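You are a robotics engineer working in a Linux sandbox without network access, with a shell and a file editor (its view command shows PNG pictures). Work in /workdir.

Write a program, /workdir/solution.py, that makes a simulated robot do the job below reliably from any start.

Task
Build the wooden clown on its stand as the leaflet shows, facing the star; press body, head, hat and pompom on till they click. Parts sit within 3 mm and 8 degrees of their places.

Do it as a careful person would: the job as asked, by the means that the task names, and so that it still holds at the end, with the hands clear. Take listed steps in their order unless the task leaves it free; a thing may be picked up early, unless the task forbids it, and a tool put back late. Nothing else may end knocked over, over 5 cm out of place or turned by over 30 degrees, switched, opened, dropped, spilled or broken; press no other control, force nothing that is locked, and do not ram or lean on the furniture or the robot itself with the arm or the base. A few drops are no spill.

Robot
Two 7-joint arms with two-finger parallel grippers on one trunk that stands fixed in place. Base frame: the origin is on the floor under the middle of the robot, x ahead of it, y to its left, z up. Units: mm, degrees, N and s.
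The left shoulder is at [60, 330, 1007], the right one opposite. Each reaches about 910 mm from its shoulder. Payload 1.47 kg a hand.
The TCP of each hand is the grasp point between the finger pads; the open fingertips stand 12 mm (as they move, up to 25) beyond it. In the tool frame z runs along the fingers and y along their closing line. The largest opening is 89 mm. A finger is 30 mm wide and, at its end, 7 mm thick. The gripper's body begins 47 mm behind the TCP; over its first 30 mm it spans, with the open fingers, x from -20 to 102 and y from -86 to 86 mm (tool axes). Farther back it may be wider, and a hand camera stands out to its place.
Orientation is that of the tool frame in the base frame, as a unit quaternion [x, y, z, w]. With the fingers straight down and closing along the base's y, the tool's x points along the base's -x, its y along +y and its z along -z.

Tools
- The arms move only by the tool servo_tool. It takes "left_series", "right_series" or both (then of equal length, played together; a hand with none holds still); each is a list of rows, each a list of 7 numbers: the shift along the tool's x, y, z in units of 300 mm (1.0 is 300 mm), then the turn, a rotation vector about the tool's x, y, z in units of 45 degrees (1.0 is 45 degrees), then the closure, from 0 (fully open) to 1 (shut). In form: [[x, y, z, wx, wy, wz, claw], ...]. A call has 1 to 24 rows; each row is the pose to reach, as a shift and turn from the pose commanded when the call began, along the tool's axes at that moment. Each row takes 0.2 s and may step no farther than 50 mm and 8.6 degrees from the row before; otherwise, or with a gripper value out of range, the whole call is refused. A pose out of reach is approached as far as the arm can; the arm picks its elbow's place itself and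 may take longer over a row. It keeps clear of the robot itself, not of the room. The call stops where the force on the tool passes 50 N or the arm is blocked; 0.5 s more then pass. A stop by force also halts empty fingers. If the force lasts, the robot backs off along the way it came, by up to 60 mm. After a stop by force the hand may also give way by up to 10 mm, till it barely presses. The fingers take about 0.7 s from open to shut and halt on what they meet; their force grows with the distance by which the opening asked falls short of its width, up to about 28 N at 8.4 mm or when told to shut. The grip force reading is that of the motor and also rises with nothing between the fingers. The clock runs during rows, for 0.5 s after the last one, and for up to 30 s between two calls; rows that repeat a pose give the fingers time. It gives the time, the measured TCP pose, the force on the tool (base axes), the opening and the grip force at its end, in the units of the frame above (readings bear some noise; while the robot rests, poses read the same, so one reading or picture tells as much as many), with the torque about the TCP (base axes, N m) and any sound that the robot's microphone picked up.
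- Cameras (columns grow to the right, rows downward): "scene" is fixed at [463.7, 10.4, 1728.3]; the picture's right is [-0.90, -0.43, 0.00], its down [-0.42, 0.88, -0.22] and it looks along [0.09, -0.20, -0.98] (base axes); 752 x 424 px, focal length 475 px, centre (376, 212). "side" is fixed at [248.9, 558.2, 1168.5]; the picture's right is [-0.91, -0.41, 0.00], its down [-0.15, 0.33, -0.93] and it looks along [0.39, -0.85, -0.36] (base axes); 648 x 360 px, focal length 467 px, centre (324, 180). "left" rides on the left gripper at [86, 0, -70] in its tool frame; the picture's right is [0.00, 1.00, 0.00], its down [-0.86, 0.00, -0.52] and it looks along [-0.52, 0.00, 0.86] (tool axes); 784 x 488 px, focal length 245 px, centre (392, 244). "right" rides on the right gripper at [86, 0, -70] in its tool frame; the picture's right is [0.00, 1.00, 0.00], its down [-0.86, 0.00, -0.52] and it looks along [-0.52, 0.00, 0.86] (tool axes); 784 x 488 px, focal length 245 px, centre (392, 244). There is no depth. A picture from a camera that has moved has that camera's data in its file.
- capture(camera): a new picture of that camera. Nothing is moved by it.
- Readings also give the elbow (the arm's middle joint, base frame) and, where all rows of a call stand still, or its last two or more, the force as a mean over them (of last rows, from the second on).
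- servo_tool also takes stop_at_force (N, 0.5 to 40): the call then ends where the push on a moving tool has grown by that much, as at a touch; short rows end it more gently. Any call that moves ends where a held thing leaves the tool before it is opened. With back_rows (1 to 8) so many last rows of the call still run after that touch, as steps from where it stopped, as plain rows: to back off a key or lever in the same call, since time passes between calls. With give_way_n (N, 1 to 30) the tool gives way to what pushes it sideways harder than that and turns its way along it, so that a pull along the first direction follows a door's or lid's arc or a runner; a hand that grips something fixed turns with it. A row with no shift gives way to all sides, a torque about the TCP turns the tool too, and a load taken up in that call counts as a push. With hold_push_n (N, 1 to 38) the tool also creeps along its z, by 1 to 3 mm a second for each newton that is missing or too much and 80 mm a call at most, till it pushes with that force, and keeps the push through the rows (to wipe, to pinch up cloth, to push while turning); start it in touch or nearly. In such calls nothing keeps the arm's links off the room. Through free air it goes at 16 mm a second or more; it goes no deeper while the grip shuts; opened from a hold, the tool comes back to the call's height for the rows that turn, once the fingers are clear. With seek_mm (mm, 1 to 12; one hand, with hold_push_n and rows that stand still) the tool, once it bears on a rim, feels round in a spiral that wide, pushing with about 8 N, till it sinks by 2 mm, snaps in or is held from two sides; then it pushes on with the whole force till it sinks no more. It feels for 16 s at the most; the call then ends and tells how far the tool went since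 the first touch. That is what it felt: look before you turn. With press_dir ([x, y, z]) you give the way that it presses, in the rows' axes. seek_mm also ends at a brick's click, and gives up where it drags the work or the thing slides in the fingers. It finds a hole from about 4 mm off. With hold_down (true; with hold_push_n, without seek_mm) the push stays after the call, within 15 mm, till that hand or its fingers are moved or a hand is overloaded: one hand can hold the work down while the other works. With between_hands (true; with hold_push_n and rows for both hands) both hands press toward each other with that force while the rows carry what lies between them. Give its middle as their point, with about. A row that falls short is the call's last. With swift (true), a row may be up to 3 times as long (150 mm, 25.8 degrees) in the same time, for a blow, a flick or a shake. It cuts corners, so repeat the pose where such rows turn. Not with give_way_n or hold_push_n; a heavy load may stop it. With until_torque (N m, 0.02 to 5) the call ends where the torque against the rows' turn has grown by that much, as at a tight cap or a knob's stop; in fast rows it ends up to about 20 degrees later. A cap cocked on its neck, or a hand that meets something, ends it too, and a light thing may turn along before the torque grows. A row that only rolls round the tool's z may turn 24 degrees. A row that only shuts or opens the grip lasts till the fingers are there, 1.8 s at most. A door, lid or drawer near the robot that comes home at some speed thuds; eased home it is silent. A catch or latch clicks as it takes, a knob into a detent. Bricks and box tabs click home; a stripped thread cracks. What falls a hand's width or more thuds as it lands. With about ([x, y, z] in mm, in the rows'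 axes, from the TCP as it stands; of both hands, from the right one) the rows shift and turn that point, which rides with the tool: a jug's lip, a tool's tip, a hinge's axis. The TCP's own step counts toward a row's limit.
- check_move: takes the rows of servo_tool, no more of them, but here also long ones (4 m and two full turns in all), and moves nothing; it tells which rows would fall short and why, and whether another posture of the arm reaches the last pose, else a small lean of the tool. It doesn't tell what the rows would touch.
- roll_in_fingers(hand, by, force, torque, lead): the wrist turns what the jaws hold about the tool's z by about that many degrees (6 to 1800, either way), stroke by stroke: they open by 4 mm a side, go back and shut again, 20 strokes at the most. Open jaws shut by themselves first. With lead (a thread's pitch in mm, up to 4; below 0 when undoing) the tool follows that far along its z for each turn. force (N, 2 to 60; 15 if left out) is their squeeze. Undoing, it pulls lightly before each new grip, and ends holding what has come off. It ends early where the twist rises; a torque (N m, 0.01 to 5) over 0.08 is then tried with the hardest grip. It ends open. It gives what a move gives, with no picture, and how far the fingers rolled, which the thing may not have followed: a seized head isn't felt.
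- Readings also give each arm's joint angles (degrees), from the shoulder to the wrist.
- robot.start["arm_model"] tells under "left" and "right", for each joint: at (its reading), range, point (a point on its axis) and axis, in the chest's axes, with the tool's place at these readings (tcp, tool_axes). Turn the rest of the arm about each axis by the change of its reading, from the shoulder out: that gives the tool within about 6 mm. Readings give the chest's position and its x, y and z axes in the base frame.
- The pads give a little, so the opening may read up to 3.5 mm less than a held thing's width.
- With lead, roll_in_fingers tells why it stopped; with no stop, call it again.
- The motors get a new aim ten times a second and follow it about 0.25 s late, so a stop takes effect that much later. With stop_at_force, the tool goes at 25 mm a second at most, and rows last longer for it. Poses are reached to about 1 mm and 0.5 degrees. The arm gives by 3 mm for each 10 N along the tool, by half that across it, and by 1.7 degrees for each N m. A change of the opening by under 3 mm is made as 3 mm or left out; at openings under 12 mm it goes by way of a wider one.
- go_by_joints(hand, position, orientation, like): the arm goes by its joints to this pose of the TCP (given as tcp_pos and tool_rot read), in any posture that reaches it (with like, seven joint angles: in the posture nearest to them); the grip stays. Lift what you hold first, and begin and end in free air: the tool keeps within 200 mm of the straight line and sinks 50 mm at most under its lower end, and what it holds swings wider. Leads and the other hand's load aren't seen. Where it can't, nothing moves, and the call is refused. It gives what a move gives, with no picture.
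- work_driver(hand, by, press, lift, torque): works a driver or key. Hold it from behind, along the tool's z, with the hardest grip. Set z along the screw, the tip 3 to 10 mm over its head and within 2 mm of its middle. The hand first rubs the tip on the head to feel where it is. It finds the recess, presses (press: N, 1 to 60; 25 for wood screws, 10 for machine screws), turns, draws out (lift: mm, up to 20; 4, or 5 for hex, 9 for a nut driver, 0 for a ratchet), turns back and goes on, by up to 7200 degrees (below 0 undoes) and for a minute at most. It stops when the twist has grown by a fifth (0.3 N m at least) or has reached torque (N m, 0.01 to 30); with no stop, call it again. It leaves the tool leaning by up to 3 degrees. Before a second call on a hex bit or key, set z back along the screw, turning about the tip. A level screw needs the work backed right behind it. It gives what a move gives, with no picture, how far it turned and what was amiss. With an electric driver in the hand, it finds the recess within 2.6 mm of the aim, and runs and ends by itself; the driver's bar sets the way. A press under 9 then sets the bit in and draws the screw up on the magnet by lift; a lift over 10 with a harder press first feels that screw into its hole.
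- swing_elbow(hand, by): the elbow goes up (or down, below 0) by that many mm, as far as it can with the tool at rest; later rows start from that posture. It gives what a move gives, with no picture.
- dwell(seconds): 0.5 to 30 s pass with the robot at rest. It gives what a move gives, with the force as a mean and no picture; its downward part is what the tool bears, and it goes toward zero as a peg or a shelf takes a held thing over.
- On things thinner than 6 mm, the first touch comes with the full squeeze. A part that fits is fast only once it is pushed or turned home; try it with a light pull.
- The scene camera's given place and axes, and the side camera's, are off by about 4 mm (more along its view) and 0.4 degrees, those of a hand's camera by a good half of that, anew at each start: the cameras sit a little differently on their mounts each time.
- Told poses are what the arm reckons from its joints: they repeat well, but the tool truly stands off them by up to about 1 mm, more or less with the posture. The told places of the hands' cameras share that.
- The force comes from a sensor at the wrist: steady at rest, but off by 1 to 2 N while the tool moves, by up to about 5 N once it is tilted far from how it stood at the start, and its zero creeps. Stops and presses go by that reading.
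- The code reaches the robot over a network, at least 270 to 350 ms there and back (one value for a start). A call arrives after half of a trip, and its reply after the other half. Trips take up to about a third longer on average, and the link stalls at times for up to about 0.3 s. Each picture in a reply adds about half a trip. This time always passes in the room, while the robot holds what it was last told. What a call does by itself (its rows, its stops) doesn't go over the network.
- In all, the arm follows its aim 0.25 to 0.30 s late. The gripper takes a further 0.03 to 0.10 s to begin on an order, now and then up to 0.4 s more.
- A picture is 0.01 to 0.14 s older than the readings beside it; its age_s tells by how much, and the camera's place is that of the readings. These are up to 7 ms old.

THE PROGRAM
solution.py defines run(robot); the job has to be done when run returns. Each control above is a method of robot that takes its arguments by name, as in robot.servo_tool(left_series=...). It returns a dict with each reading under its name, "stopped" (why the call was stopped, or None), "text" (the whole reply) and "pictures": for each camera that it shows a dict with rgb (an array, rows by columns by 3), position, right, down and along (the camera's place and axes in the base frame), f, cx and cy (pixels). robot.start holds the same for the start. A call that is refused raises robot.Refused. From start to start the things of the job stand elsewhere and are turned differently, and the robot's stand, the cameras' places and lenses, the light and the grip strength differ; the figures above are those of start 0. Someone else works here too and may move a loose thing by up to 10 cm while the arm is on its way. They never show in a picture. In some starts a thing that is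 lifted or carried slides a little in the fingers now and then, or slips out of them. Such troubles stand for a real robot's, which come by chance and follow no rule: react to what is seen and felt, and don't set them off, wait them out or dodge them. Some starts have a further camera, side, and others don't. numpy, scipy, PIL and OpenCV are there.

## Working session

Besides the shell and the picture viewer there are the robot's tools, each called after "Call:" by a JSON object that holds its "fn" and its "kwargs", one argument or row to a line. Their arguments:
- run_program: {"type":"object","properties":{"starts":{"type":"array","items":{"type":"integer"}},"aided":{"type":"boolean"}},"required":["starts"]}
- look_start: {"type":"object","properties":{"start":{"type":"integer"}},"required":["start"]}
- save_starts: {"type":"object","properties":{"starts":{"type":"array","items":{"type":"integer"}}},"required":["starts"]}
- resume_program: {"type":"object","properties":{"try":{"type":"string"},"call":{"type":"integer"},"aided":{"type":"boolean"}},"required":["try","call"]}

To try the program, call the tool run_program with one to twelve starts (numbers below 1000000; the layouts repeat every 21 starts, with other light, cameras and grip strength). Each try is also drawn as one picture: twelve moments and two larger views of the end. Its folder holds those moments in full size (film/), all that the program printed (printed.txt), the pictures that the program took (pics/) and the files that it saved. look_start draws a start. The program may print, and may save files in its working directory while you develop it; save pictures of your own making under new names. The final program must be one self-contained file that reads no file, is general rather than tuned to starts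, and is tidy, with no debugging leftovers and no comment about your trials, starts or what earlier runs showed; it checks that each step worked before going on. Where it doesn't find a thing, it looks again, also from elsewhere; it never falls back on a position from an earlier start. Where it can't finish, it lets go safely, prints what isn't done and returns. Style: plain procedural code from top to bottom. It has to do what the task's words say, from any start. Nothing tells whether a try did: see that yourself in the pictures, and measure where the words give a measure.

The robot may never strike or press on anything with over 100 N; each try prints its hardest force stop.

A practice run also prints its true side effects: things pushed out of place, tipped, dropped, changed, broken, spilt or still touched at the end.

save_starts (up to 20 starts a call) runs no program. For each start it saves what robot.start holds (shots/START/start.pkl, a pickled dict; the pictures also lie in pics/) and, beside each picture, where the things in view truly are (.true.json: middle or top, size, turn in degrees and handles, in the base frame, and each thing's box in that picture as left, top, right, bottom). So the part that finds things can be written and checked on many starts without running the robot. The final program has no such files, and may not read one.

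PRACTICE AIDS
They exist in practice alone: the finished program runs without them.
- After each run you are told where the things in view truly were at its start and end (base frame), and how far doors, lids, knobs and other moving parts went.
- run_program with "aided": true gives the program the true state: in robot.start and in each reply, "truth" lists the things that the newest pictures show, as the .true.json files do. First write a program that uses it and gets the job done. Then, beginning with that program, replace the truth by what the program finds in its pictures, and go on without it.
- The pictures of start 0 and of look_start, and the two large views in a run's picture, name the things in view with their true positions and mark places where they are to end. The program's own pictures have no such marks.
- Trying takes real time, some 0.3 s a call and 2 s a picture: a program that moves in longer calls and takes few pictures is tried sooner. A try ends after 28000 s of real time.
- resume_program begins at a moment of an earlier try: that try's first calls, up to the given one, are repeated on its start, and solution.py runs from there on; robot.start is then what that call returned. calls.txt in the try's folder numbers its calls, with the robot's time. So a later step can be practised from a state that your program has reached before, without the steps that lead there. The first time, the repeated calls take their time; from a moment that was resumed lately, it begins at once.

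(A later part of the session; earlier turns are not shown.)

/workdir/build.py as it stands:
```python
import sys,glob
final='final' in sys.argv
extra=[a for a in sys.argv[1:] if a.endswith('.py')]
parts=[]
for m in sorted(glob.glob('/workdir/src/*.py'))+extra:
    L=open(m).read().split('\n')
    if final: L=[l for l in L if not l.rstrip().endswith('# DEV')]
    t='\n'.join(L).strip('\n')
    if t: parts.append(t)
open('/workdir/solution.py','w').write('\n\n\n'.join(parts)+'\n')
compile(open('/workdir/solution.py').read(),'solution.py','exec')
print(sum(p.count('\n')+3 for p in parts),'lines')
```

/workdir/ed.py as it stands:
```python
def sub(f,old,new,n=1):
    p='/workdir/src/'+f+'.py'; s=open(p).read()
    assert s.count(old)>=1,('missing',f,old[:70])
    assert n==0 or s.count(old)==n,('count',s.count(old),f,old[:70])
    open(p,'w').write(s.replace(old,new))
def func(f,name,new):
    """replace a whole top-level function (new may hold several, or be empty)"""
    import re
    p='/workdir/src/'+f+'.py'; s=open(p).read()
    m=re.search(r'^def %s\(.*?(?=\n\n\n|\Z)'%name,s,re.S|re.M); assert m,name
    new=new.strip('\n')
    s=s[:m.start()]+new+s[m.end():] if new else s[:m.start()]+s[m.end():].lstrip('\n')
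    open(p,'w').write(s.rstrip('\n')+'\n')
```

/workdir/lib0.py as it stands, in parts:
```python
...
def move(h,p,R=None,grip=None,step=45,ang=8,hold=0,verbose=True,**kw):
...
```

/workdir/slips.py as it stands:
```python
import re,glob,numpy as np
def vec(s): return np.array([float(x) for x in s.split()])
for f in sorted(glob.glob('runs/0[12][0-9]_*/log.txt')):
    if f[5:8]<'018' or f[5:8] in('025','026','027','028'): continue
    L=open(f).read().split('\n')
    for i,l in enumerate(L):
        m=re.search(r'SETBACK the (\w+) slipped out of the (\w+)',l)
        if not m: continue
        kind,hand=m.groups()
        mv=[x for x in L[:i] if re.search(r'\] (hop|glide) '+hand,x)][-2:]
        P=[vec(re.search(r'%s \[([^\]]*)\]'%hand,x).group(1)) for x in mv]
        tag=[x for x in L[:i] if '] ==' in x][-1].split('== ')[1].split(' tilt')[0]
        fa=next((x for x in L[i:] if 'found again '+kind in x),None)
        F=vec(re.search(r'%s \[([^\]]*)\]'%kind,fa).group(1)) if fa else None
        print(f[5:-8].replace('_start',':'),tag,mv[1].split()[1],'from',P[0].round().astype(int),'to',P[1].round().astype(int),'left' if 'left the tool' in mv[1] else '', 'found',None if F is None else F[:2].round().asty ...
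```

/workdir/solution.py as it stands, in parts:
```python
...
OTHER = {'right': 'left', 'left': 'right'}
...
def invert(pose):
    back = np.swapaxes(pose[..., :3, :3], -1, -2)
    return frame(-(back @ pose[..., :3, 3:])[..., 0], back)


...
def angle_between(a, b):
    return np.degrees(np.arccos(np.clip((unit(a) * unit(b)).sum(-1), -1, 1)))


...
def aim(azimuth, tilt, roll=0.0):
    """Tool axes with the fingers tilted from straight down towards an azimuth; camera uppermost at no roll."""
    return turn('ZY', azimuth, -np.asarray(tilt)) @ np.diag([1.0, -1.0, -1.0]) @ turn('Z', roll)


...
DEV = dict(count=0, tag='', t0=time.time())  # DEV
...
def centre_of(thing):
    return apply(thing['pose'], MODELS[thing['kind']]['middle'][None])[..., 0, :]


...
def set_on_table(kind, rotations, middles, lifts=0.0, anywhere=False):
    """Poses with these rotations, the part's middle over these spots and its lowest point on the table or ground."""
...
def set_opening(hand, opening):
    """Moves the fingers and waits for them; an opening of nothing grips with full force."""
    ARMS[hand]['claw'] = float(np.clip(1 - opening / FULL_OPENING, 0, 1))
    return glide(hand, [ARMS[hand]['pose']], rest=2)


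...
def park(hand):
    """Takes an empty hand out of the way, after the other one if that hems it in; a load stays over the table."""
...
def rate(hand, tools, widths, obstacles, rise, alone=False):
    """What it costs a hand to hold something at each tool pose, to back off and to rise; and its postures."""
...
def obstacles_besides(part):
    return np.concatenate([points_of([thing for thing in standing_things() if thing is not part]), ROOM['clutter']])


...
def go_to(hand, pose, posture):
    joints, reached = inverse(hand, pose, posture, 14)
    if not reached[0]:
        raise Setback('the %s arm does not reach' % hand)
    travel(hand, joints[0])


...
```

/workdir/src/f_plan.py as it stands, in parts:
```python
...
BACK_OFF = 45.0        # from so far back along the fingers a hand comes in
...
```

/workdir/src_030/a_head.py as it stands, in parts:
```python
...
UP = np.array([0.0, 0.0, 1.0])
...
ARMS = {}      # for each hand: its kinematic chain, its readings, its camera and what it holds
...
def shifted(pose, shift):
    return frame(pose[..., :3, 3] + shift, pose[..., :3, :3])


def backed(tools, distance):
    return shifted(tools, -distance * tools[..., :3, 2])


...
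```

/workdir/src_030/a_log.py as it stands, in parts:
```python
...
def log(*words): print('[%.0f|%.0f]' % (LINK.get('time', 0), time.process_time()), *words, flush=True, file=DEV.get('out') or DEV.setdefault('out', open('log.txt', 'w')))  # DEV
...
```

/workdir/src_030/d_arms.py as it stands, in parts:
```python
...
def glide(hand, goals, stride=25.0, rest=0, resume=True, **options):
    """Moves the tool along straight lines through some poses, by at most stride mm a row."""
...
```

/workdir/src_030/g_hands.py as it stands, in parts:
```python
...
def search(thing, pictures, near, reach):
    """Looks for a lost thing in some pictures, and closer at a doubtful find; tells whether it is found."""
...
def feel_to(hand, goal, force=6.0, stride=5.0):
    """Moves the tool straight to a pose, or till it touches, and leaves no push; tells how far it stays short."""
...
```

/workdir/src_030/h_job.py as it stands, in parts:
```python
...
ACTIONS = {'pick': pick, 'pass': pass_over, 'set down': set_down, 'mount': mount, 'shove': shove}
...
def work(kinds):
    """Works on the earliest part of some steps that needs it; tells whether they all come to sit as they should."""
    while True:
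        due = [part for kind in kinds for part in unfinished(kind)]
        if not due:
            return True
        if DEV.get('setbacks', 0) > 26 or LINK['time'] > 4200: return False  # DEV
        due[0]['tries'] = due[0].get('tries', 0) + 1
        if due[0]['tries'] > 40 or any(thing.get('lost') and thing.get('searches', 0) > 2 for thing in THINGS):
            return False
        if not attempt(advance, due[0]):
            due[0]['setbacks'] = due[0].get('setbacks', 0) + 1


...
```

```bash
cd /workdir && ./py build.py; for f in runs/030_*/log.txt; do echo "#### $f"; grep -B7 -A0 "got no hold" $f | cut -c1-200; grep -A40 "got no hold" $f | grep -m3 "inspected\|found again" | cut -c1-200; done 2>&1 | grep -v "route\|\] hop" | head -120
```

```text
3005 lines
#### runs/030_start121/log.txt
[1065|173] glide right [ 796.8 -175.9  799.8] err [-0.7  1.1 -0.6] F [-0.2  0.9  0.3] w 27.6 
[1067|173] glide right [ 811.4 -183.5  770.7] err [ 0.2 -1.1 -0.2] F [0.2 1.  0.1] w 27.6 
[1068|173] glide right [ 811.3 -183.1  772.3] err [-0.1  0.4  0.6] F [-0.1  0.9 -0.1] w 27.6 
[1070|173] glide right [ 811.9 -182.1  776.5] err [0.6 1.  4.2] F [-1.4  1.   5.4] w 0.0 
[1070|173] gripped arm opening 0.0 of 13.6
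[1072|173] glide right [ 812.  -182.8  777.4] err [ 0.1 -0.7  0.9] F [ 0.3 -0.4  2.7] w 21.6 
[1073|173] glide right [ 792.4 -175.8  805.8] err [-0.4  0.2 -5.7] F [-0.3  0.6 -0.2] w 22.0 
[1073|173] SETBACK the right hand got no hold of the arm
[1091|178] inspected arm score 1.51 
#### runs/030_start122/log.txt
#### runs/030_start123/log.txt
#### runs/030_start124/log.txt
#### runs/030_start125/log.txt
#### runs/030_start126/log.txt
#### runs/030_start127/log.txt
[133|40] still there? shoe support 0.89 of 96 moved [-0.1 -0.5 -0. ] [-0.  -0.   0.3] 
[135|40] glide right [754.  -78.1 795.2] err [-0.6  0.5 -0.6] F [ 0.   0.3 -0.2] w 62.0 
[137|40] glide right [760.8 -57.  771.8] err [0.7 0.  0.3] F [0.3 0.5 0.1] w 62.0 
[140|40] glide right [760.8 -57.  771.4] err [ 0.   0.  -0.4] F [ 0.2  0.2 -0.2] w 0.0 
[140|40] gripped shoe opening 0.0 of 40.0
[142|40] glide right [760.8 -57.  771.4] err [0. 0. 0.] F [ 0.1  0.1 -0.1] w 48.0 
[143|40] glide right [752.  -86.6 805.4] err [-0.6 -0.1  0.2] F [ 0.   0.3 -0.1] w 48.0 
[143|40] SETBACK the right hand got no hold of the shoe
--
[392|67] glide right [698.3 -70.6 801.6] err [-0.4  1.  -0.2] F [0.1 0.  0. ] w 47.6 
[394|67] glide right [696.4 -62.9 770.8] err [0.5 0.6 0.9] F [0.3 0.2 0.2] w 47.6 
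[396|67] glide right [696.  -63.3 771.6] err [-0.4 -0.4 -0.2] F [0.1 0.3 0. ] w 47.6 
[397|67] glide right [696.  -63.3 771.5] err [ 0.   0.  -0.1] F [ 0.1  0.3 -0.1] w 0.0 
[397|67] gripped frill opening 0.0 of 25.8
[399|67] glide right [696.  -63.3 771.5] err [0. 0. 0.] F [ 0.1  0.4 -0.1] w 34.0 
[401|67] glide right [701.3 -75.1 813.2] err [ 0.4 -0.2 -0.2] F [ 0.1  0.4 -0.2] w 34.0 
[401|67] SETBACK the right hand got no hold of the frill
[171|45] inspected shoe score 1.76 
[415|68] inspected frill score -0.28 
[434|71] found again frill [ 787.1 -106.6  744. ] score 1.46 
#### runs/030_start128/log.txt
[438|88] glide right [669.2   5.6 813.8] err [ 0.1 -0.2  0.1] F [-1.1  0.1  0.3] w 47.7 
[438|88] picture p063 right bead pick
[438|88] still there? bead support 0.55 of 150 moved [ 0.4 -0.  -0. ] [-0.  -0.   0.5] 
[439|88] glide right [673.    3.8 802.6] err [0.4 0.  0.7] F [-1.2  0.5  0.8] w 47.7 
[441|88] glide right [674.1   4.6 801. ] err [-4.8  6.6 30.9] F [-1.9  0.6  0.4] w 47.7 stopped in row 3 (right hand): the force on the tool changed by as much as was asked; the 
[442|88] glide right [674.    3.7 800.6] err [-4.9  5.7 30.5] F [-2.7  0.1  0.7] w 47.7 stopped in row 3 (right hand): the force on the tool changed by as much as was asked; the 
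[443|88] glide right [668.7   5.1 812.8] err [-0.4 -0.8 -0.8] F [-0.9  0.6  0.6] w 47.7 
[443|88] SETBACK the right hand got no hold of the bead
[464|92] inspected bead score 1.55 
#### runs/030_start129/log.txt
[938|146] still there? arm support 0.88 of 119 moved [ 0.1 -0.2 -0.1] [-0.3  0.  -0.8] 
[939|146] glide right [574.2 136.3 804.6] err [-0.1 -0.2  1.1] F [-0.3  0.7 -0.2] w 21.9 
[941|146] glide right [574.1 149.9 772.6] err [-0.6  0.1 -0.7] F [-0.2  0.2 -0.1] w 21.9 
[943|146] glide right [576.2 149.7 777.5] err [ 2.1 -0.2  4.9] F [ 0.  -1.2  5.2] w 0.0 
[943|146] gripped arm opening 0.0 of 14.0
[945|146] glide right [576.1 149.5 777.8] err [-0.1 -0.2  0.3] F [-0.1  0.2  0. ] w 21.9 
[946|146] glide right [573.2 132.  809. ] err [-1.8  0.3 -5.3] F [-0.4  0.5 -0.4] w 21.9 
[946|146] SETBACK the right hand got no hold of the arm
[971|150] inspected arm score 1.48 
#### runs/030_start130/log.txt
#### runs/030_start131/log.txt
[988|201] glide right [785.9  59.  800.8] err [0.3 0.2 0.2] F [-1.6  0.4  0.5] w 44.0 
[990|201] glide right [797.2  76.1 774.1] err [-0.9  0.6 -0.9] F [-1.9  0.6  0.7] w 44.0 
[991|201] glide right [797.4  75.8 775.4] err [ 0.2 -0.3  0.3] F [-2.2  0.4  0.7] w 44.0 
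[993|201] glide right [797.7  75.8 775.6] err [0.3 0.  0.2] F [-2.   0.2  0.9] w 5.5 
[993|201] gripped arm opening 5.5 of 22.0
[994|201] glide right [797.7  75.8 775.5] err [ 0.   0.  -0.1] F [-2.1  0.3  0.7] w 29.9 
[996|201] glide right [779.8  53.2 809.2] err [-0.7 -0.3 -0.7] F [-1.9  0.5  0.6] w 29.9 
[996|201] SETBACK the right hand got no hold of the arm
[1026|205] inspected arm score 1.62 
#### runs/030_start132/log.txt
[135|49] still there? shoe support 0.94 of 97 moved [-0.6 -0.1 -0. ] [-0.  -0.  -0.5] 
[137|49] glide right [772.8  35.9 795.6] err [ 1.1  1.5 -1.5] F [ 0.9 -0.1  0.9] w 61.9 
[140|49] glide right [786.1  48.3 771.5] err [ 0.1 -0.1  0.6] F [0.6 0.2 1.6] w 61.9 
[142|49] glide right [786.2  48.4 772. ] err [0.1 0.1 0.5] F [0.3 0.  2.9] w 0.0 
[142|49] gripped shoe opening 0.0 of 40.0
[144|49] glide right [786.5  48.4 771.5] err [ 0.3  0.  -0.5] F [ 0.8 -0.3  1. ] w 47.7 
[145|49] glide right [765.   27.6 807. ] err [-1.3 -0.1 -0.5] F [ 0.7 -0.4  1.1] w 47.7 
[145|49] SETBACK the right hand got no hold of the shoe
--
[317|70] still there? shoe support 0.95 of 99 moved [ 0.5  0.8 -0. ] [-0.  -0.   1.7] 
[318|70] glide right [556.  -92.4 798.4] err [ 0.5 -0.4  0.3] F [-0.3 -0.2 -0.1] w 62.9 
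[321|70] glide right [555.2 -92.2 764.8] err [-0.3 -0.2 -0.3] F [-0.2  0.   0. ] w 62.9 
[322|70] glide right [555.1 -92.1 765.3] err [-0.1  0.1  0.5] F [ 0.  -0.1  0.2] w 0.0 
[322|70] gripped shoe opening 0.0 of 40.9
[324|70] glide right [554.9 -92.  765.1] err [-0.2  0.1 -0.2] F [-0.2 -0.3  0. ] w 48.8 
[326|70] glide right [554.8 -93.2 810. ] err [ 0.1 -0.4 -0.1] F [-0.1 -0.1  0. ] w 48.8 
[326|70] SETBACK the right hand got no hold of the shoe
[175|53] inspected shoe score 1.76 
[348|75] inspected shoe score 1.43 
```

```bash
cd /workdir && sed -i "s/'028'): continue/'028','031'): continue/; s/runs\/0\[12\]\[0-9\]/runs\/0[1-9][0-9]/" slips.py && ./py slips.py | tail -9; grep -c "refused" runs/030_*/log.txt | tr '\n' ' '; grep -h "STOPPED\|EXCEPTION" runs/030_*/log.txt | cut -c1-250; grep -h "SEAT" runs/030_*/log.txt | grep -v None | cut -c1-150
```

```text
030:121 shoe pick left glide from [531  34 766] to [531  34 796] left found [542  27] d 12
030:121 frill mount left hop from [811 200 822] to [758  52 876] left found [817   3] d 77
030:125 bead mount left hop from [794 160 846] to [794  67 906] left found [760 142] d 33
030:126 arm mount right glide from [ 598 -160  867] to [ 599 -160  866]  found [ 650 -230] d 86
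030:130 bead mount right hop from [573 152 811] to [654  30 838] left found [622  29] d 27
030:131 head pass left hop from [ 694 -222  808] to [ 628 -162  830] left found [ 760 -309] d 108
030:132 frill mount right hop from [600 -30 820] to [682 -67 861] left found [657 -47] d 8
030:132 ruff mount left hop from [ 629 -170  854] to [ 645 -146  921] left found [ 603 -225] d 61
030:132 hat mount right hop from [ 645 -214  805] to [ 647 -190  863] left found [ 642 -208] d 3
runs/030_start121/log.txt:0 runs/030_start122/log.txt:0 runs/030_start123/log.txt:0 runs/030_start124/log.txt:1 runs/030_start125/log.txt:0 runs/030_start126/log.txt:0 runs/030_start127/log.txt:0 runs/030_start128/log.txt:1 runs/030_start129/log.txt:0 runs/030_start130/log.txt:0 runs/030_start131/log.txt:0 runs/030_start132/log.txt:1 [420|85] SEAT shoe side 0.5 height 0.3 tilt 0.5 spin -4.6 sits askew TRUE 
[443|86] SEAT shoe side 0.4 height -0.2 tilt 1.0 spin -3.6 sits askew TRUE 
[1970|278] SEAT head side 0.4 height -1.3 tilt 0.1 spin -0.4 is off its peg TRUE 
[446|87] SEAT shoe side 0.2 height 0.0 tilt 2.2 spin -6.6 sits askew TRUE 
[476|88] SEAT shoe side 0.8 height -0.2 tilt 2.6 spin -4.7 sits askew TRUE 
[1870|304] SEAT arm side 1.3 height 0.7 tilt 4.2 spin 6.2 sits askew TRUE 
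[1896|307] SEAT arm side 0.4 height 0.5 tilt 4.0 spin 5.8 sits askew TRUE 
[787|123] SEAT arm side 0.8 height -0.0 tilt 0.9 spin 0.6 is off its peg TRUE 
[1511|235] SEAT pompom side 0.4 height -0.2 tilt 0.0 spin 0.0 leans TRUE 
[1536|237] SEAT pompom side 0.1 height -0.7 tilt 0.2 spin 0.0 leans TRUE 
[249|60] SEAT shoe side 0.9 height 0.3 tilt 0.8 spin -3.5 sits askew TRUE 
[1873|335] SEAT arm side 2.0 height -0.0 tilt 1.8 spin -7.3 sits askew TRUE 
```

```bash
cd /workdir && cat > grips.py <<'EOF'
import re,glob,collections,numpy as np
d=collections.defaultdict(lambda:[0,0]); R=collections.defaultdict(lambda:[0,0]); errs=[]
for f in sorted(glob.glob('runs/0[1-9][0-9]_*/log.txt')):
    if f[5:8]<'018' or f[5:8] in('025','026','027','028','031'): continue
    L=open(f).read().split('\n')
    for i,l in enumerate(L):
        m=re.search(r'gripped (\w+) opening ([\d.]+) of ([\d.]+)',l)
        if not m: continue
        k,o,w=m.group(1),float(m.group(2)),float(m.group(3))
        ok=max(1.5,w-14)<o<w+5
        tag=[x for x in L[:i] if '] ==' in x][-1].split('== ')[1].split()[1]
        d[k,tag,w][0]+=1; d[k,tag,w][1]+=not ok
        n=0; j=i-2
        while 'glide' in L[j]: n+=1; j-=1
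        raised=n==3 and 'stopped' not in L[i-3]
        if tag=='pick':
            R[k,raised][0]+=1; R[k,raised][1]+=not ok
            if raised: errs.append([float(x) for x in re.search(r'err \[([^\]]*)\]',L[i-3]).group(1).split()]+[float(re.search(r'F \[([^\]]*)\]',L[i-3]).group(1).split()[2])-float(re.search(r'F \[([^\]]*)\]',L[i-4]).group(1).split()[2])])
for k in sorted(d): print(k,d[k])
for k in sorted(R): print(k,R[k])
errs=np.array(errs); print(len(errs),np.percentile(errs[:,2],[5,25,50,75,95]),np.percentile(errs[:,3],[5,25,50,75,95,99]))
EOF
./py grips.py
```

```text
('arm', 'mount', 13.6) [12, 1]
('arm', 'mount', 14.2) [6, 0]
('arm', 'pass', 13.6) [62, 3]
('arm', 'pass', 14.2) [33, 0]
('arm', 'pass', 15.0) [9, 0]
('arm', 'pass', 53.8) [12, 0]
('arm', 'pick', 6.0) [4, 0]
('arm', 'pick', 12.0) [1, 0]
('arm', 'pick', 13.6) [48, 1]
('arm', 'pick', 14.0) [2, 1]
('arm', 'pick', 14.2) [12, 0]
('arm', 'pick', 15.0) [6, 0]
('arm', 'pick', 16.0) [4, 0]
('arm', 'pick', 22.0) [6, 2]
('arm', 'pick', 24.0) [5, 1]
('arm', 'pick', 52.0) [1, 0]
('arm', 'pick', 53.8) [50, 0]
('arm', 'pick', 54.0) [7, 0]
('balloon', 'pass', 4.9) [1, 0]
('balloon', 'pick', 4.9) [55, 0]
('balloon', 'pick', 26.7) [4, 0]
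('bead', 'pick', 25.6) [119, 0]
('bead', 'pick', 26.0) [1, 0]
('bead', 'pick', 30.0) [1, 0]
('body', 'pass', 37.6) [36, 0]
('body', 'pass', 58.4) [2, 0]
('body', 'pick', 37.6) [6, 0]
('body', 'pick', 52.0) [1, 0]
('body', 'pick', 58.4) [57, 0]
('body', 'pick', 60.0) [3, 0]
('body', 'pick', 64.0) [3, 0]
('frill', 'pick', 25.8) [123, 4]
('hair', 'pick', 44.0) [57, 0]
('hat', 'mount', 29.0) [12, 0]
('hat', 'pick', 29.0) [65, 0]
('head', 'mount', 46.4) [2, 0]
('head', 'pass', 46.4) [45, 0]
('head', 'pick', 46.4) [63, 0]
('head', 'pick', 48.0) [3, 0]
('pompom', 'pick', 17.0) [57, 0]
('ruff', 'pick', 53.0) [59, 0]
('shoe', 'pass', 20.8) [3, 0]
('shoe', 'pass', 23.0) [9, 0]
('shoe', 'pass', 40.9) [7, 0]
('shoe', 'pick', 20.8) [18, 0]
('shoe', 'pick', 22.0) [8, 0]
('shoe', 'pick', 23.0) [43, 0]
('shoe', 'pick', 38.0) [2, 1]
('shoe', 'pick', 40.0) [11, 3]
('shoe', 'pick', 40.9) [58, 1]
('shoe', 'pick', 42.0) [7, 0]
('arm', False) [105, 2]
('arm', True) [41, 3]
('balloon', False) [44, 0]
('balloon', True) [15, 0]
('bead', False) [95, 0]
('bead', True) [26, 0]
('body', False) [53, 0]
('body', True) [17, 0]
('frill', False) [83, 2]
('frill', True) [40, 2]
('hair', False) [43, 0]
('hair', True) [14, 0]
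('hat', False) [52, 0]
('hat', True) [13, 0]
('head', False) [38, 0]
('head', True) [28, 0]
('pompom', False) [43, 0]
('pompom', True) [14, 0]
('ruff', False) [44, 0]
('ruff', True) [15, 0]
('shoe', False) [114, 4]
('shoe', True) [33, 1]
256 [-1.425 -1.    -0.55   0.125  1.   ] [-0.5 -0.2  0.   0.2  0.5  0.6]
```

```bash
cd /workdir && cat > /tmp/e.py <<'EOF'
import sys; sys.path.insert(0,'/workdir')
from ed import *
func('g_hands','come_in','''
def come_in(hand, tool):
    """Comes in along the fingers, and eases them off the table if that holds them up; tells whether they got there."""
    arm = ARMS[hand]
    glide(hand, [backed(tool, BACK_OFF - 12)])
    short = feel_to(hand, tool)
    if 0.8 < short < 4:
        glide(hand, [shifted(arm['pose'], UP) if (arm['pose'] - tool)[2, 3] > 1.2 else tool])
    return short < 4
''')
EOF
./py /tmp/e.py; for f in $(grep -l "no hold of the shoe" runs/0[123][0-9]_*/log.txt | tail -6); do echo "### $f"; grep -A45 -B14 "no hold of the shoe" $f | grep "gripped\|==\|plan \|inspected\|found again\|candidate.*score 1\.[3-9]\|SETBACK" | cut -c1-150; done
```

```text
### runs/017_start15/log.txt
[211|46] SETBACK the right hand got no hold of the shoe
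[231|50]   candidate shoe [ 651.  -346.5  745.8] tilt 0 score 1.50 support 0.85
[231|51] inspected shoe score 1.49 <err [-0.  -0.9 -0.4] tilt 0/0 yaw -1>
[231|52] plan shoe right total 7.1 first 5.1 grips 768 27
[231|52] == shoe pick right tilt 0 width 40.9
[252|52] gripped shoe opening 40.9 of 40.9
[254|52] == shoe mount right tilt 0 width 40.9
### runs/018_start34/log.txt
[102|63] == shoe pick left tilt 13 width 38.0
[147|63] gripped shoe opening 0.0 of 38.0
[151|63] SETBACK the left hand got no hold of the shoe
[171|67]   candidate shoe [810.5 138.9 745.8] tilt 0 score 1.77 support 0.98
[171|67]   candidate shoe [810.5 138.9 745.8] tilt 0 score 1.77 support 0.98
[171|67] inspected shoe score 1.77 <err [-1.   0.6 -0.5] tilt 0/0 yaw 0>
[171|76] plan shoe left total 15.6 first 4.9 grips 1523 120
[171|76] == shoe pick left tilt 28 width 40.0
[193|76] gripped shoe opening 40.0 of 40.0
[195|76] == shoe set down left tilt 28 width 40.0
### runs/019_start47/log.txt
[98|38]   candidate pompom [587.3  52.9 746.7] tilt 0 score 1.55 support 0.84
[98|50] plan shoe right total 5.3 first 4.2 grips 1294 69
[98|50] == shoe pick right tilt 18 width 40.0
[141|50] gripped shoe opening 0.0 of 40.0
[145|50] SETBACK the right hand got no hold of the shoe
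[167|55]   candidate shoe [ 811.3 -186.5  745.8] tilt 0 score 1.70 support 0.97
[167|55]   candidate shoe [ 811.3 -186.5  745.8] tilt 0 score 1.70 support 0.97
[167|55]   candidate shoe [ 811.3 -186.6  745.8] tilt 0 score 1.70 support 0.96
[167|55]   candidate shoe [ 811.3 -186.5  745.8] tilt 0 score 1.70 support 0.97
[167|55] inspected shoe score 1.70 <err [ 0.3  0.1 -0.4] tilt 0/0 yaw -1>
[167|57] plan shoe right total 6.1 first 4.5 grips 1417 33
[167|57] == shoe pick right tilt 55 width 40.0
[188|57] gripped shoe opening 40.0 of 40.0
[190|57] == shoe mount right tilt 55 width 40.0
### runs/024_start104/log.txt
[189|61] plan shoe right total 6.1 first 4.1 grips 768 33
[189|61] == shoe pick right tilt 0 width 40.9
[215|62] SETBACK the right hand got no hold of the shoe
[235|67]   candidate shoe [ 743.4 -282.6  745.8] tilt 0 score 1.57 support 0.98
[235|67]   candidate shoe [ 743.5 -282.6  745.8] tilt 0 score 1.56 support 0.98
[235|67]   candidate shoe [ 743.4 -282.6  745.8] tilt 0 score 1.57 support 0.98
[235|67]   candidate shoe [ 743.4 -282.6  745.8] tilt 0 score 1.57 support 0.98
[235|67] inspected shoe score 1.57 
[235|68] plan shoe right total 6.2 first 4.3 grips 768 32
[235|68] == shoe pick right tilt 0 width 40.9
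[255|68] gripped shoe opening 40.9 of 40.9
[257|69] == shoe mount right tilt 0 width 40.9
### runs/030_start127/log.txt
[97|32]   candidate pompom [ 654.2 -292.4  746.6] tilt 0 score 1.74 support 0.93
[97|40] plan shoe right total 5.6 first 4.2 grips 1337 35
[97|40] == shoe pick right tilt 42 width 40.0
[140|40] gripped shoe opening 0.0 of 40.0
[143|40] SETBACK the right hand got no hold of the shoe
[171|45]   candidate shoe [764.2 -32.2 745.8] tilt 0 score 1.76 support 0.95
[171|45]   candidate shoe [764.2 -32.2 745.8] tilt 0 score 1.76 support 0.95
[171|45]   candidate shoe [764.2 -32.2 745.8] tilt 0 score 1.76 support 0.94
[171|45]   candidate shoe [764.2 -32.2 745.8] tilt 0 score 1.76 support 0.94
[171|45] inspected shoe score 1.76 
[171|46] plan shoe right total 6.1 first 4.7 grips 1549 17
[171|46] == shoe pick right tilt 45 width 42.0
[188|46] gripped shoe opening 40.4 of 42.0
### runs/030_start132/log.txt
[97|49] plan shoe right total 5.7 first 4.2 grips 1333 8
[97|49] == shoe pick right tilt 37 width 40.0
[142|49] gripped shoe opening 0.0 of 40.0
[145|49] SETBACK the right hand got no hold of the shoe
[175|53]   candidate shoe [800.6  73.6 745.8] tilt 0 score 1.76 support 0.97
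[175|53]   candidate shoe [800.6  73.6 745.8] tilt 0 score 1.76 support 0.97
[175|53]   candidate shoe [800.6  73.6 745.8] tilt 0 score 1.76 support 0.97
[175|53]   candidate shoe [800.6  73.6 745.8] tilt 0 score 1.76 support 0.97
[175|53] inspected shoe score 1.76 
[175|55] plan shoe right total 6.7 first 4.9 grips 1419 4
[175|55] == shoe pick right tilt 55 width 40.0
[201|55] gripped shoe opening 40.1 of 40.0
[303|70] == shoe pick right tilt 0 width 40.9
[322|70] gripped shoe opening 0.0 of 40.9
[326|70] SETBACK the right hand got no hold of the shoe
[348|74]   candidate shoe [ 615.5 -101.2  745.9] tilt 0 score 1.43 support 0.92
[348|75] inspected shoe score 1.43 
[348|76] plan shoe right total 7.3 first 4.2 grips 768 36
[348|76] == shoe pick right tilt 0 width 40.9
[368|76] gripped shoe opening 40.9 of 40.9
[370|76] == shoe mount right tilt 0 width 40.9
```

```bash
cd /workdir && cat build.py && cat > stress_tail.py <<'EOF'


_pick = pick
STRESS = np.random.default_rng(int(time.time()))
def pick(part, move):
    _pick(part, move)
    hand, kind = move['hand'], part['kind']
    arm = ARMS[hand]
    if part.get('dropped') or STRESS.random() > DROP_ODDS.get(kind, 0): return
    part['dropped'] = True
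    count = 600
    axes = aim(STRESS.uniform(-90, 90, count), STRESS.uniform(0, 85, count), STRESS.uniform(0, 360, count))
    spots = STRESS.uniform((590, -330, 0), (770, 40, 0), (count, 3))
    tools = set_on_table(kind, axes @ arm['grip'][:3, :3], spots, STRESS.uniform(35, 70, count)) @ invert(arm['grip'])
    costs, postures = rate(hand, tools, np.full(count, arm['width'] + 14), obstacles_besides(part), 10)
    tilt = angle_between((tools @ arm['grip'])[:, :3, 2], part['pose'][:3, 2])
    costs = np.where(costs < 3, -np.minimum(tilt, 90) / 20 + 2 * STRESS.random(count), np.inf)
    park(OTHER[hand])
    for i in np.argsort(costs)[:min(6, np.isfinite(costs).sum())]:
        try:
            go_to(hand, tools[i], postures[i])
        except NoWay:
            continue
        log('STRESS drop', kind, centre_of(part), 'tilt %.0f' % angle_between(part['pose'][:3, 2], UP))
        DEV['setbacks'] = DEV.get('setbacks', 0) - 1
        arm['load'] = None
        set_opening(hand, arm['width'] + 14)
        arm['load'] = part
        set_opening(hand, 0)
ACTIONS['pick'] = pick
DROP_ODDS = dict(shoe=0.6, frill=0.4, bead=0.4, body=1, arm=0.5, ruff=1, head=1, hair=1, hat=1, pompom=1, balloon=1)
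EOF
sed -i "s/LINK\['time'\] > 4200/LINK['time'] > 6000/" src/h_job.py; ./py build.py stress_tail.py; tail -5 solution.py
```

```text
import sys,glob
final='final' in sys.argv
extra=[a for a in sys.argv[1:] if a.endswith('.py')]
parts=[]
for m in sorted(glob.glob('/workdir/src/*.py'))+extra:
    L=open(m).read().split('\n')
    if final: L=[l for l in L if not l.rstrip().endswith('# DEV')]
    t='\n'.join(L).strip('\n')
    if t: parts.append(t)
open('/workdir/solution.py','w').write('\n\n\n'.join(parts)+'\n')
compile(open('/workdir/solution.py').read(),'solution.py','exec')
print(sum(p.count('\n')+3 for p in parts),'lines')
3037 lines
        set_opening(hand, arm['width'] + 14)
        arm['load'] = part
        set_opening(hand, 0)
ACTIONS['pick'] = pick
DROP_ODDS = dict(shoe=0.6, frill=0.4, bead=0.4, body=1, arm=0.5, ruff=1, head=1, hair=1, hat=1, pompom=1, balloon=1)
```

Call:
{"fn": "run_program", "kwargs": {
  "starts": [1,4,8,11,15,19],
  "aided": true
}}

```text
start 1: the program ran to its end; ended at 1239 s after 747 calls; force stops 0; side effects: none; picture: runs/032_start1/film.png
truly, at the start (base frame, mm): doll stand middle [677.0, -168.0, 777.0], turned -107.0 degrees; clown shoe middle [760.0, -48.0, 747.0], turned -97.0 degrees; ankle frill middle [784.0, -197.0, 744.0], turned 35.0 degrees; striped leg bead middle [535.0, -209.0, 752.0], turned 138.0 degrees; clown arm middle [537.0, -249.0, 752.0], turned -148.0 degrees; clown shoe middle [581.0, -70.0, 747.0], turned 67.0 degrees; ankle frill middle [698.0, -68.0, 744.0], turned 155.0 degrees; striped leg bead middle [561.0, 91.0, 752.0], turned -44.0 degrees; clown arm middle [676.0, -383.0, 750.0], turned -13.0 degrees; neck ruff middle [534.0, -343.0, 744.0], turned 154.0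 degrees; yarn hair ring middle [777.0, -475.0, 744.0], turned -125.0 degrees; wooden balloon middle [725.0, 17.0, 801.0], turned -90.0 degrees; clown body middle [672.0, -472.0, 759.0], turned 106.0 degrees; clown head middle [775.0, -343.0, 756.0], turned -22.0 degrees; clown hat middle [605.0, -387.0, 756.0], turned 151.0 degrees; pompom middle [654.0, -292.0, 748.0], turned 61.0 degrees
truly, at the end (base frame, mm): doll stand middle [700.0, -352.0, 777.0], turned 162.0 degrees; clown shoe middle [717.0, -347.0, 760.0], turned 163.0 degrees; ankle frill middle [685.0, -348.0, 771.0], turned 117.0 degrees; striped leg bead middle [713.0, -357.0, 787.0], turned -177.0 degrees; clown arm middle [537.0, -249.0, 752.0], turned -148.0 degrees; clown shoe middle [688.0, -338.0, 760.0], turned 165.0 degrees; ankle frill middle [713.0, -357.0, 771.0], turned 42.0 degrees; striped leg bead middle [685.0, -348.0, 787.0], turned -145.0 degrees; clown arm middle [646.0, -419.0, 747.0], turned -128.0 degrees; neck ruff middle [534.0, -343.0, 744.0], turned 154.0 degrees; yarn hair ring middle [777.0, -475.0, 744.0], turned -125.0 degrees; wooden balloon middle [725.0, 17.0, 801.0], turned -90.0 degrees; clown body middle [700.0, -352.0, 839.0], turned -17.0 degrees; clown head middle [787.0, -348.0, 756.0], turned -26.0 degrees; clown hat middle [605.0, -387.0, 756.0], turned 151.0 degrees; pompom middle [617.0, -407.0, 748.0], turned 50.0 degrees
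the right hand got no hold of the shoe
the bead slipped out of the right hand
the body slipped out of the right hand
the stand is not where it was
the stand is nowhere to be seen
the stand is nowhere to be seen
the stand is nowhere to be seen
not done: the balloon is not mounted
not done: the body sits askew
not done: the head is not mounted
not done: the ruff is not mounted
not done: the hair is not mounted
not done: the hat is not mounted
not done: the arm is not mounted
not done: the arm is not mounted
not done: the pompom is not mounted
the clown is not finished

start 4: the program ran to its end; ended at 1871 s after 1074 calls; force stops 0; side effects: none; picture: runs/032_start4/film.png
truly, at the start (base frame, mm): doll stand middle [698.0, -105.0, 777.0], turned 173.0 degrees; clown shoe middle [524.0, 100.0, 747.0], turned 141.0 degrees; ankle frill middle [537.0, -43.0, 744.0], turned -142.0 degrees; striped leg bead middle [692.0, 136.0, 752.0], turned -63.0 degrees; clown arm middle [759.0, 50.0, 750.0], turned -176.0 degrees; clown shoe middle [829.0, -401.0, 747.0], turned 166.0 degrees; ankle frill middle [581.0, -315.0, 744.0], turned 121.0 degrees; striped leg bead middle [569.0, 165.0, 752.0], turned 154.0 degrees; clown arm middle [636.0, -38.0, 750.0], turned 73.0 degrees; neck ruff middle [539.0, -379.0, 744.0], turned -173.0 degrees; yarn hair ring middle [551.0, -180.0, 744.0], turned 29.0 degrees; wooden balloon middle [725.0, 67.0, 801.0], turned -90.0 degrees; clown body middle [674.0, -209.0, 759.0], turned 86.0 degrees; clown head middle [765.0, -288.0, 756.0], turned -108.0 degrees; clown hat middle [658.0, -382.0, 756.0], turned -40.0 degrees; pompom middle [796.0, -59.0, 748.0], turned 101.0 degrees
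truly, at the end (base frame, mm): doll stand middle [696.0, -104.0, 777.0], turned 172.0 degrees; clown shoe middle [713.0, -97.0, 760.0], turned 167.0 degrees; ankle frill middle [682.0, -102.0, 771.0], turned 120.0 degrees; striped leg bead middle [711.0, -106.0, 787.0], turned -90.0 degrees; clown arm middle [659.0, -100.0, 840.0], turned 173.0 degrees; clown shoe middle [683.0, -93.0, 760.0], turned 174.0 degrees; ankle frill middle [711.0, -107.0, 771.0], turned 64.0 degrees; striped leg bead middle [681.0, -102.0, 787.0], turned -121.0 degrees; clown arm middle [733.0, -110.0, 840.0], turned -9.0 degrees; neck ruff middle [975.0, -405.0, 767.0], turned 122.0 degrees; yarn hair ring middle [551.0, -180.0, 744.0], turned 29.0 degrees; wooden balloon middle [725.0, 67.0, 801.0], turned -90.0 degrees; clown body middle [696.0, -104.0, 837.0], turned 172.0 degrees; clown head middle [832.0, -229.0, 770.0], turned 48.0 degrees; clown hat middle [658.0, -382.0, 756.0], turned -40.0 degrees; pompom middle [796.0, -59.0, 748.0], turned 101.0 degrees
the shoe slipped out of the right hand
the frill slipped out of the right hand
the body slipped out of the right hand
the body slipped out of the right hand
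the arm slipped out of the right hand
the arm slipped out of the right hand
the ruff slipped out of the right hand
the ruff is nowhere to be seen
the ruff is nowhere to be seen
the ruff is nowhere to be seen
not done: the balloon is not mounted
not done: the head is not mounted
not done: the ruff is not mounted
not done: the hair is not mounted
not done: the hat is not mounted
not done: the pompom is not mounted
the clown is not finished

start 8: the program ran to its end; ended at 859 s after 489 calls; force stops 0; side effects: none; picture: runs/032_start8/film.png
truly, at the start (base frame, mm): doll stand middle [700.0, -45.0, 777.0], turned -90.0 degrees; clown shoe middle [532.0, -30.0, 747.0], turned -112.0 degrees; ankle frill middle [757.0, 46.0, 744.0], turned 51.0 degrees; striped leg bead middle [603.0, -167.0, 752.0], turned -131.0 degrees; clown arm middle [629.0, -257.0, 745.0], turned 43.0 degrees; clown shoe middle [668.0, -142.0, 747.0], turned 74.0 degrees; ankle frill middle [665.0, 190.0, 744.0], turned 106.0 degrees; striped leg bead middle [616.0, 52.0, 752.0], turned -128.0 degrees; clown arm middle [578.0, -12.0, 745.0], turned 38.0 degrees; neck ruff middle [762.0, -195.0, 744.0], turned -171.0 degrees; yarn hair ring middle [597.0, -34.0, 744.0], turned -3.0 degrees; wooden balloon middle [725.0, 117.0, 801.0], turned -90.0 degrees; clown body middle [637.0, -326.0, 759.0], turned -154.0 degrees; clown head middle [772.0, -46.0, 756.0], turned -122.0 degrees; clown hat middle [750.0, -295.0, 756.0], turned 22.0 degrees; pompom middle [510.0, 89.0, 748.0], turned 103.0 degrees
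truly, at the end (base frame, mm): doll stand middle [699.0, -45.0, 777.0], turned -90.0 degrees; clown shoe middle [690.0, -60.0, 760.0], turned -91.0 degrees; ankle frill middle [749.0, -426.0, 753.0], turned -64.0 degrees; striped leg bead middle [599.0, -168.0, 752.0], turned -143.0 degrees; clown arm middle [629.0, -257.0, 745.0], turned 43.0 degrees; clown shoe middle [689.0, -31.0, 761.0], turned -89.0 degrees; ankle frill middle [699.0, -60.0, 771.0], turned 85.0 degrees; striped leg bead middle [616.0, 52.0, 752.0], turned -128.0 degrees; clown arm middle [578.0, -12.0, 745.0], turned 38.0 degrees; neck ruff middle [762.0, -195.0, 744.0], turned -171.0 degrees; yarn hair ring middle [597.0, -34.0, 744.0], turned -3.0 degrees; wooden balloon middle [725.0, 117.0, 801.0], turned -90.0 degrees; clown body middle [637.0, -326.0, 759.0], turned -154.0 degrees; clown head middle [772.0, -46.0, 756.0], turned -122.0 degrees; clown hat middle [750.0, -295.0, 756.0], turned 22.0 degrees; pompom middle [510.0, 89.0, 748.0], turned 103.0 degrees
the shoe slipped out of the right hand
the frill slipped out of the right hand
the frill is nowhere to be seen
the frill is nowhere to be seen
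the frill is nowhere to be seen
not done: the balloon is not mounted
not done: the body is not mounted
not done: the head is not mounted
not done: the ruff is not mounted
not done: the hair is not mounted
not done: the hat is not mounted
not done: the arm is not mounted
not done: the arm is not mounted
not done: the bead is not mounted
not done: the bead is not mounted
not done: the frill is not mounted
not done: the pompom is not mounted
the clown is not finished

start 11: the program ran to its end; ended at 1009 s after 562 calls; force stops 0; side effects: none; picture: runs/032_start11/film.png
truly, at the start (base frame, mm): doll stand middle [700.0, -45.0, 777.0], turned -90.0 degrees; clown shoe middle [763.0, -186.0, 747.0], turned 120.0 degrees; ankle frill middle [664.0, -151.0, 744.0], turned -113.0 degrees; striped leg bead middle [590.0, 185.0, 752.0], turned -82.0 degrees; clown arm middle [754.0, -59.0, 747.0], turned -122.0 degrees; clown shoe middle [586.0, -151.0, 747.0], turned -167.0 degrees; ankle frill middle [535.0, 23.0, 744.0], turned 159.0 degrees; striped leg bead middle [597.0, -4.0, 752.0], turned 143.0 degrees; clown arm middle [585.0, -51.0, 752.0], turned 134.0 degrees; neck ruff middle [554.0, -269.0, 744.0], turned 174.0 degrees; yarn hair ring middle [683.0, -335.0, 744.0], turned -179.0 degrees; wooden balloon middle [725.0, 117.0, 801.0], turned -90.0 degrees; clown body middle [782.0, 8.0, 759.0], turned -7.0 degrees; clown head middle [782.0, -335.0, 756.0], turned -26.0 degrees; clown hat middle [693.0, -225.0, 756.0], turned -114.0 degrees; pompom middle [763.0, -232.0, 748.0], turned 107.0 degrees
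truly, at the end (base frame, mm): doll stand middle [699.0, -45.0, 777.0], turned -90.0 degrees; clown shoe middle [689.0, -60.0, 761.0], turned -89.0 degrees; ankle frill middle [652.0, -432.0, 753.0], turned 94.0 degrees; striped leg bead middle [590.0, 185.0, 752.0], turned -82.0 degrees; clown arm middle [611.0, -208.0, 751.0], turned -180.0 degrees; clown shoe middle [689.0, -30.0, 761.0], turned -89.0 degrees; ankle frill middle [535.0, 23.0, 744.0], turned 159.0 degrees; striped leg bead middle [597.0, -4.0, 752.0], turned 143.0 degrees; clown arm middle [585.0, -51.0, 752.0], turned 134.0 degrees; neck ruff middle [554.0, -269.0, 744.0], turned 174.0 degrees; yarn hair ring middle [683.0, -335.0, 744.0], turned -179.0 degrees; wooden balloon middle [725.0, 117.0, 801.0], turned -90.0 degrees; clown body middle [782.0, 8.0, 759.0], turned -7.0 degrees; clown head middle [782.0, -335.0, 756.0], turned -26.0 degrees; clown hat middle [696.0, -226.0, 756.0], turned -113.0 degrees; pompom middle [763.0, -232.0, 748.0], turned 107.0 degrees
the shoe is not where it was
the shoe slipped out of the right hand
the shoe slipped out of the right hand
the arm slipped out of the right hand
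the frill slipped out of the right hand
the frill is nowhere to be seen
the frill is nowhere to be seen
the frill is nowhere to be seen
not done: the balloon is not mounted
not done: the body is not mounted
not done: the head is not mounted
not done: the ruff is not mounted
not done: the hair is not mounted
not done: the hat is not mounted
not done: the arm is not mounted
not done: the arm is not mounted
not done: the bead is not mounted
not done: the bead is not mounted
not done: the frill is not mounted
not done: the frill is not mounted
not done: the pompom is not mounted
the clown is not finished

start 15: the program ran to its end; ended at 2205 s after 1238 calls; force stops 0; side effects: none; picture: runs/032_start15/film.png
truly, at the start (base frame, mm): doll stand middle [677.0, -88.0, 777.0], turned 83.0 degrees; clown shoe middle [634.0, 41.0, 747.0], turned 145.0 degrees; ankle frill middle [530.0, -19.0, 744.0], turned -177.0 degrees; striped leg bead middle [587.0, -159.0, 752.0], turned -102.0 degrees; clown arm middle [651.0, 171.0, 752.0], turned -83.0 degrees; clown shoe middle [651.0, -345.0, 747.0], turned -179.0 degrees; ankle frill middle [557.0, 195.0, 744.0], turned -168.0 degrees; striped leg bead middle [508.0, 53.0, 752.0], turned -98.0 degrees; clown arm middle [849.0, 10.0, 747.0], turned 72.0 degrees; neck ruff middle [764.0, -244.0, 744.0], turned 33.0 degrees; yarn hair ring middle [808.0, -164.0, 744.0], turned 0.0 degrees; wooden balloon middle [725.0, 117.0, 801.0], turned -90.0 degrees; clown body middle [811.0, -344.0, 759.0], turned -93.0 degrees; clown head middle [664.0, -209.0, 756.0], turned 107.0 degrees; clown hat middle [564.0, -273.0, 756.0], turned 72.0 degrees; pompom middle [729.0, 66.0, 748.0], turned 66.0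 degrees
truly, at the end (base frame, mm): doll stand middle [676.0, -89.0, 777.0], turned 84.0 degrees; clown shoe middle [684.0, -105.0, 760.0], turned 85.0 degrees; ankle frill middle [678.0, -74.0, 771.0], turned -162.0 degrees; striped leg bead middle [675.0, -104.0, 787.0], turned -105.0 degrees; clown arm middle [671.0, -127.0, 840.0], turned -99.0 degrees; clown shoe middle [688.0, -75.0, 760.0], turned 83.0 degrees; ankle frill middle [675.0, -105.0, 771.0], turned -157.0 degrees; striped leg bead middle [678.0, -74.0, 787.0], turned -65.0 degrees; clown arm middle [682.0, -52.0, 840.0], turned 80.0 degrees; neck ruff middle [626.0, -468.0, 767.0], turned -88.0 degrees; yarn hair ring middle [808.0, -164.0, 744.0], turned -1.0 degrees; wooden balloon middle [725.0, 117.0, 801.0], turned -90.0 degrees; clown body middle [676.0, -89.0, 837.0], turned 83.0 degrees; clown head middle [663.0, -209.0, 756.0], turned 108.0 degrees; clown hat middle [563.0, -274.0, 756.0], turned 73.0 degrees; pompom middle [729.0, 66.0, 748.0], turned 66.0 degrees
the shoe slipped out of the right hand
the frill is not where it was
the frill slipped out of the right hand
the bead slipped out of the right hand
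the bead slipped out of the right hand
the body slipped out of the right hand
the arm slipped out of the left hand
the arm slipped out of the right hand
the ruff slipped out of the right hand
the ruff is nowhere to be seen
the ruff is nowhere to be seen
the ruff is nowhere to be seen
not done: the balloon is not mounted
not done: the head is not mounted
not done: the ruff is not mounted
not done: the hair is not mounted
not done: the hat is not mounted
not done: the pompom is not mounted
the clown is not finished

start 19: the program ran to its end; ended at 1964 s after 1084 calls; force stops 0; side effects: none; picture: runs/032_start19/film.png
truly, at the start (base frame, mm): doll stand middle [756.0, 7.0, 777.0], turned 45.0 degrees; clown shoe middle [667.0, -113.0, 747.0], turned -119.0 degrees; ankle frill middle [645.0, -61.0, 744.0], turned -110.0 degrees; striped leg bead middle [603.0, -11.0, 752.0], turned -124.0 degrees; clown arm middle [844.0, 162.0, 751.0], turned 102.0 degrees; clown shoe middle [631.0, -176.0, 747.0], turned -101.0 degrees; ankle frill middle [532.0, 47.0, 744.0], turned -51.0 degrees; striped leg bead middle [567.0, 181.0, 752.0], turned 113.0 degrees; clown arm middle [524.0, -235.0, 745.0], turned -51.0 degrees; neck ruff middle [585.0, -78.0, 744.0], turned 92.0 degrees; yarn hair ring middle [742.0, -211.0, 744.0], turned -34.0 degrees; wooden balloon middle [725.0, 117.0, 801.0], turned -90.0 degrees; clown body middle [688.0, -367.0, 759.0], turned 127.0 degrees; clown head middle [644.0, -238.0, 756.0], turned 52.0 degrees; clown hat middle [740.0, -140.0, 756.0], turned 129.0 degrees; pompom middle [551.0, -13.0, 748.0], turned -109.0 degrees
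truly, at the end (base frame, mm): doll stand middle [756.0, 7.0, 777.0], turned 46.0 degrees; clown shoe middle [752.0, -11.0, 760.0], turned 47.0 degrees; ankle frill middle [745.0, -5.0, 771.0], turned -143.0 degrees; striped leg bead middle [766.0, 18.0, 787.0], turned -77.0 degrees; clown arm middle [782.0, 33.0, 840.0], turned 45.0 degrees; clown shoe middle [772.0, 10.0, 760.0], turned 42.0 degrees; ankle frill middle [766.0, 17.0, 771.0], turned 27.0 degrees; striped leg bead middle [746.0, -4.0, 787.0], turned -164.0 degrees; clown arm middle [730.0, -21.0, 840.0], turned -133.0 degrees; neck ruff middle [972.0, -385.0, 767.0], turned 163.0 degrees; yarn hair ring middle [742.0, -211.0, 744.0], turned -34.0 degrees; wooden balloon middle [725.0, 117.0, 801.0], turned -90.0 degrees; clown body middle [756.0, 7.0, 837.0], turned 46.0 degrees; clown head middle [644.0, -238.0, 756.0], turned 52.0 degrees; clown hat middle [740.0, -140.0, 756.0], turned 129.0 degrees; pompom middle [551.0, -13.0, 748.0], turned -109.0 degrees
no hand gets at the shoe in its place
the bead slipped out of the right hand
the body slipped out of the right hand
the arm has slid in the fingers
the arm has slid in the fingers
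the ruff slipped out of the right hand
the ruff is nowhere to be seen
the ruff is nowhere to be seen
the ruff is nowhere to be seen
not done: the balloon is not mounted
not done: the head is not mounted
not done: the ruff is not mounted
not done: the hair is not mounted
not done: the hat is not mounted
not done: the pompom is not mounted
the clown is not finished
```

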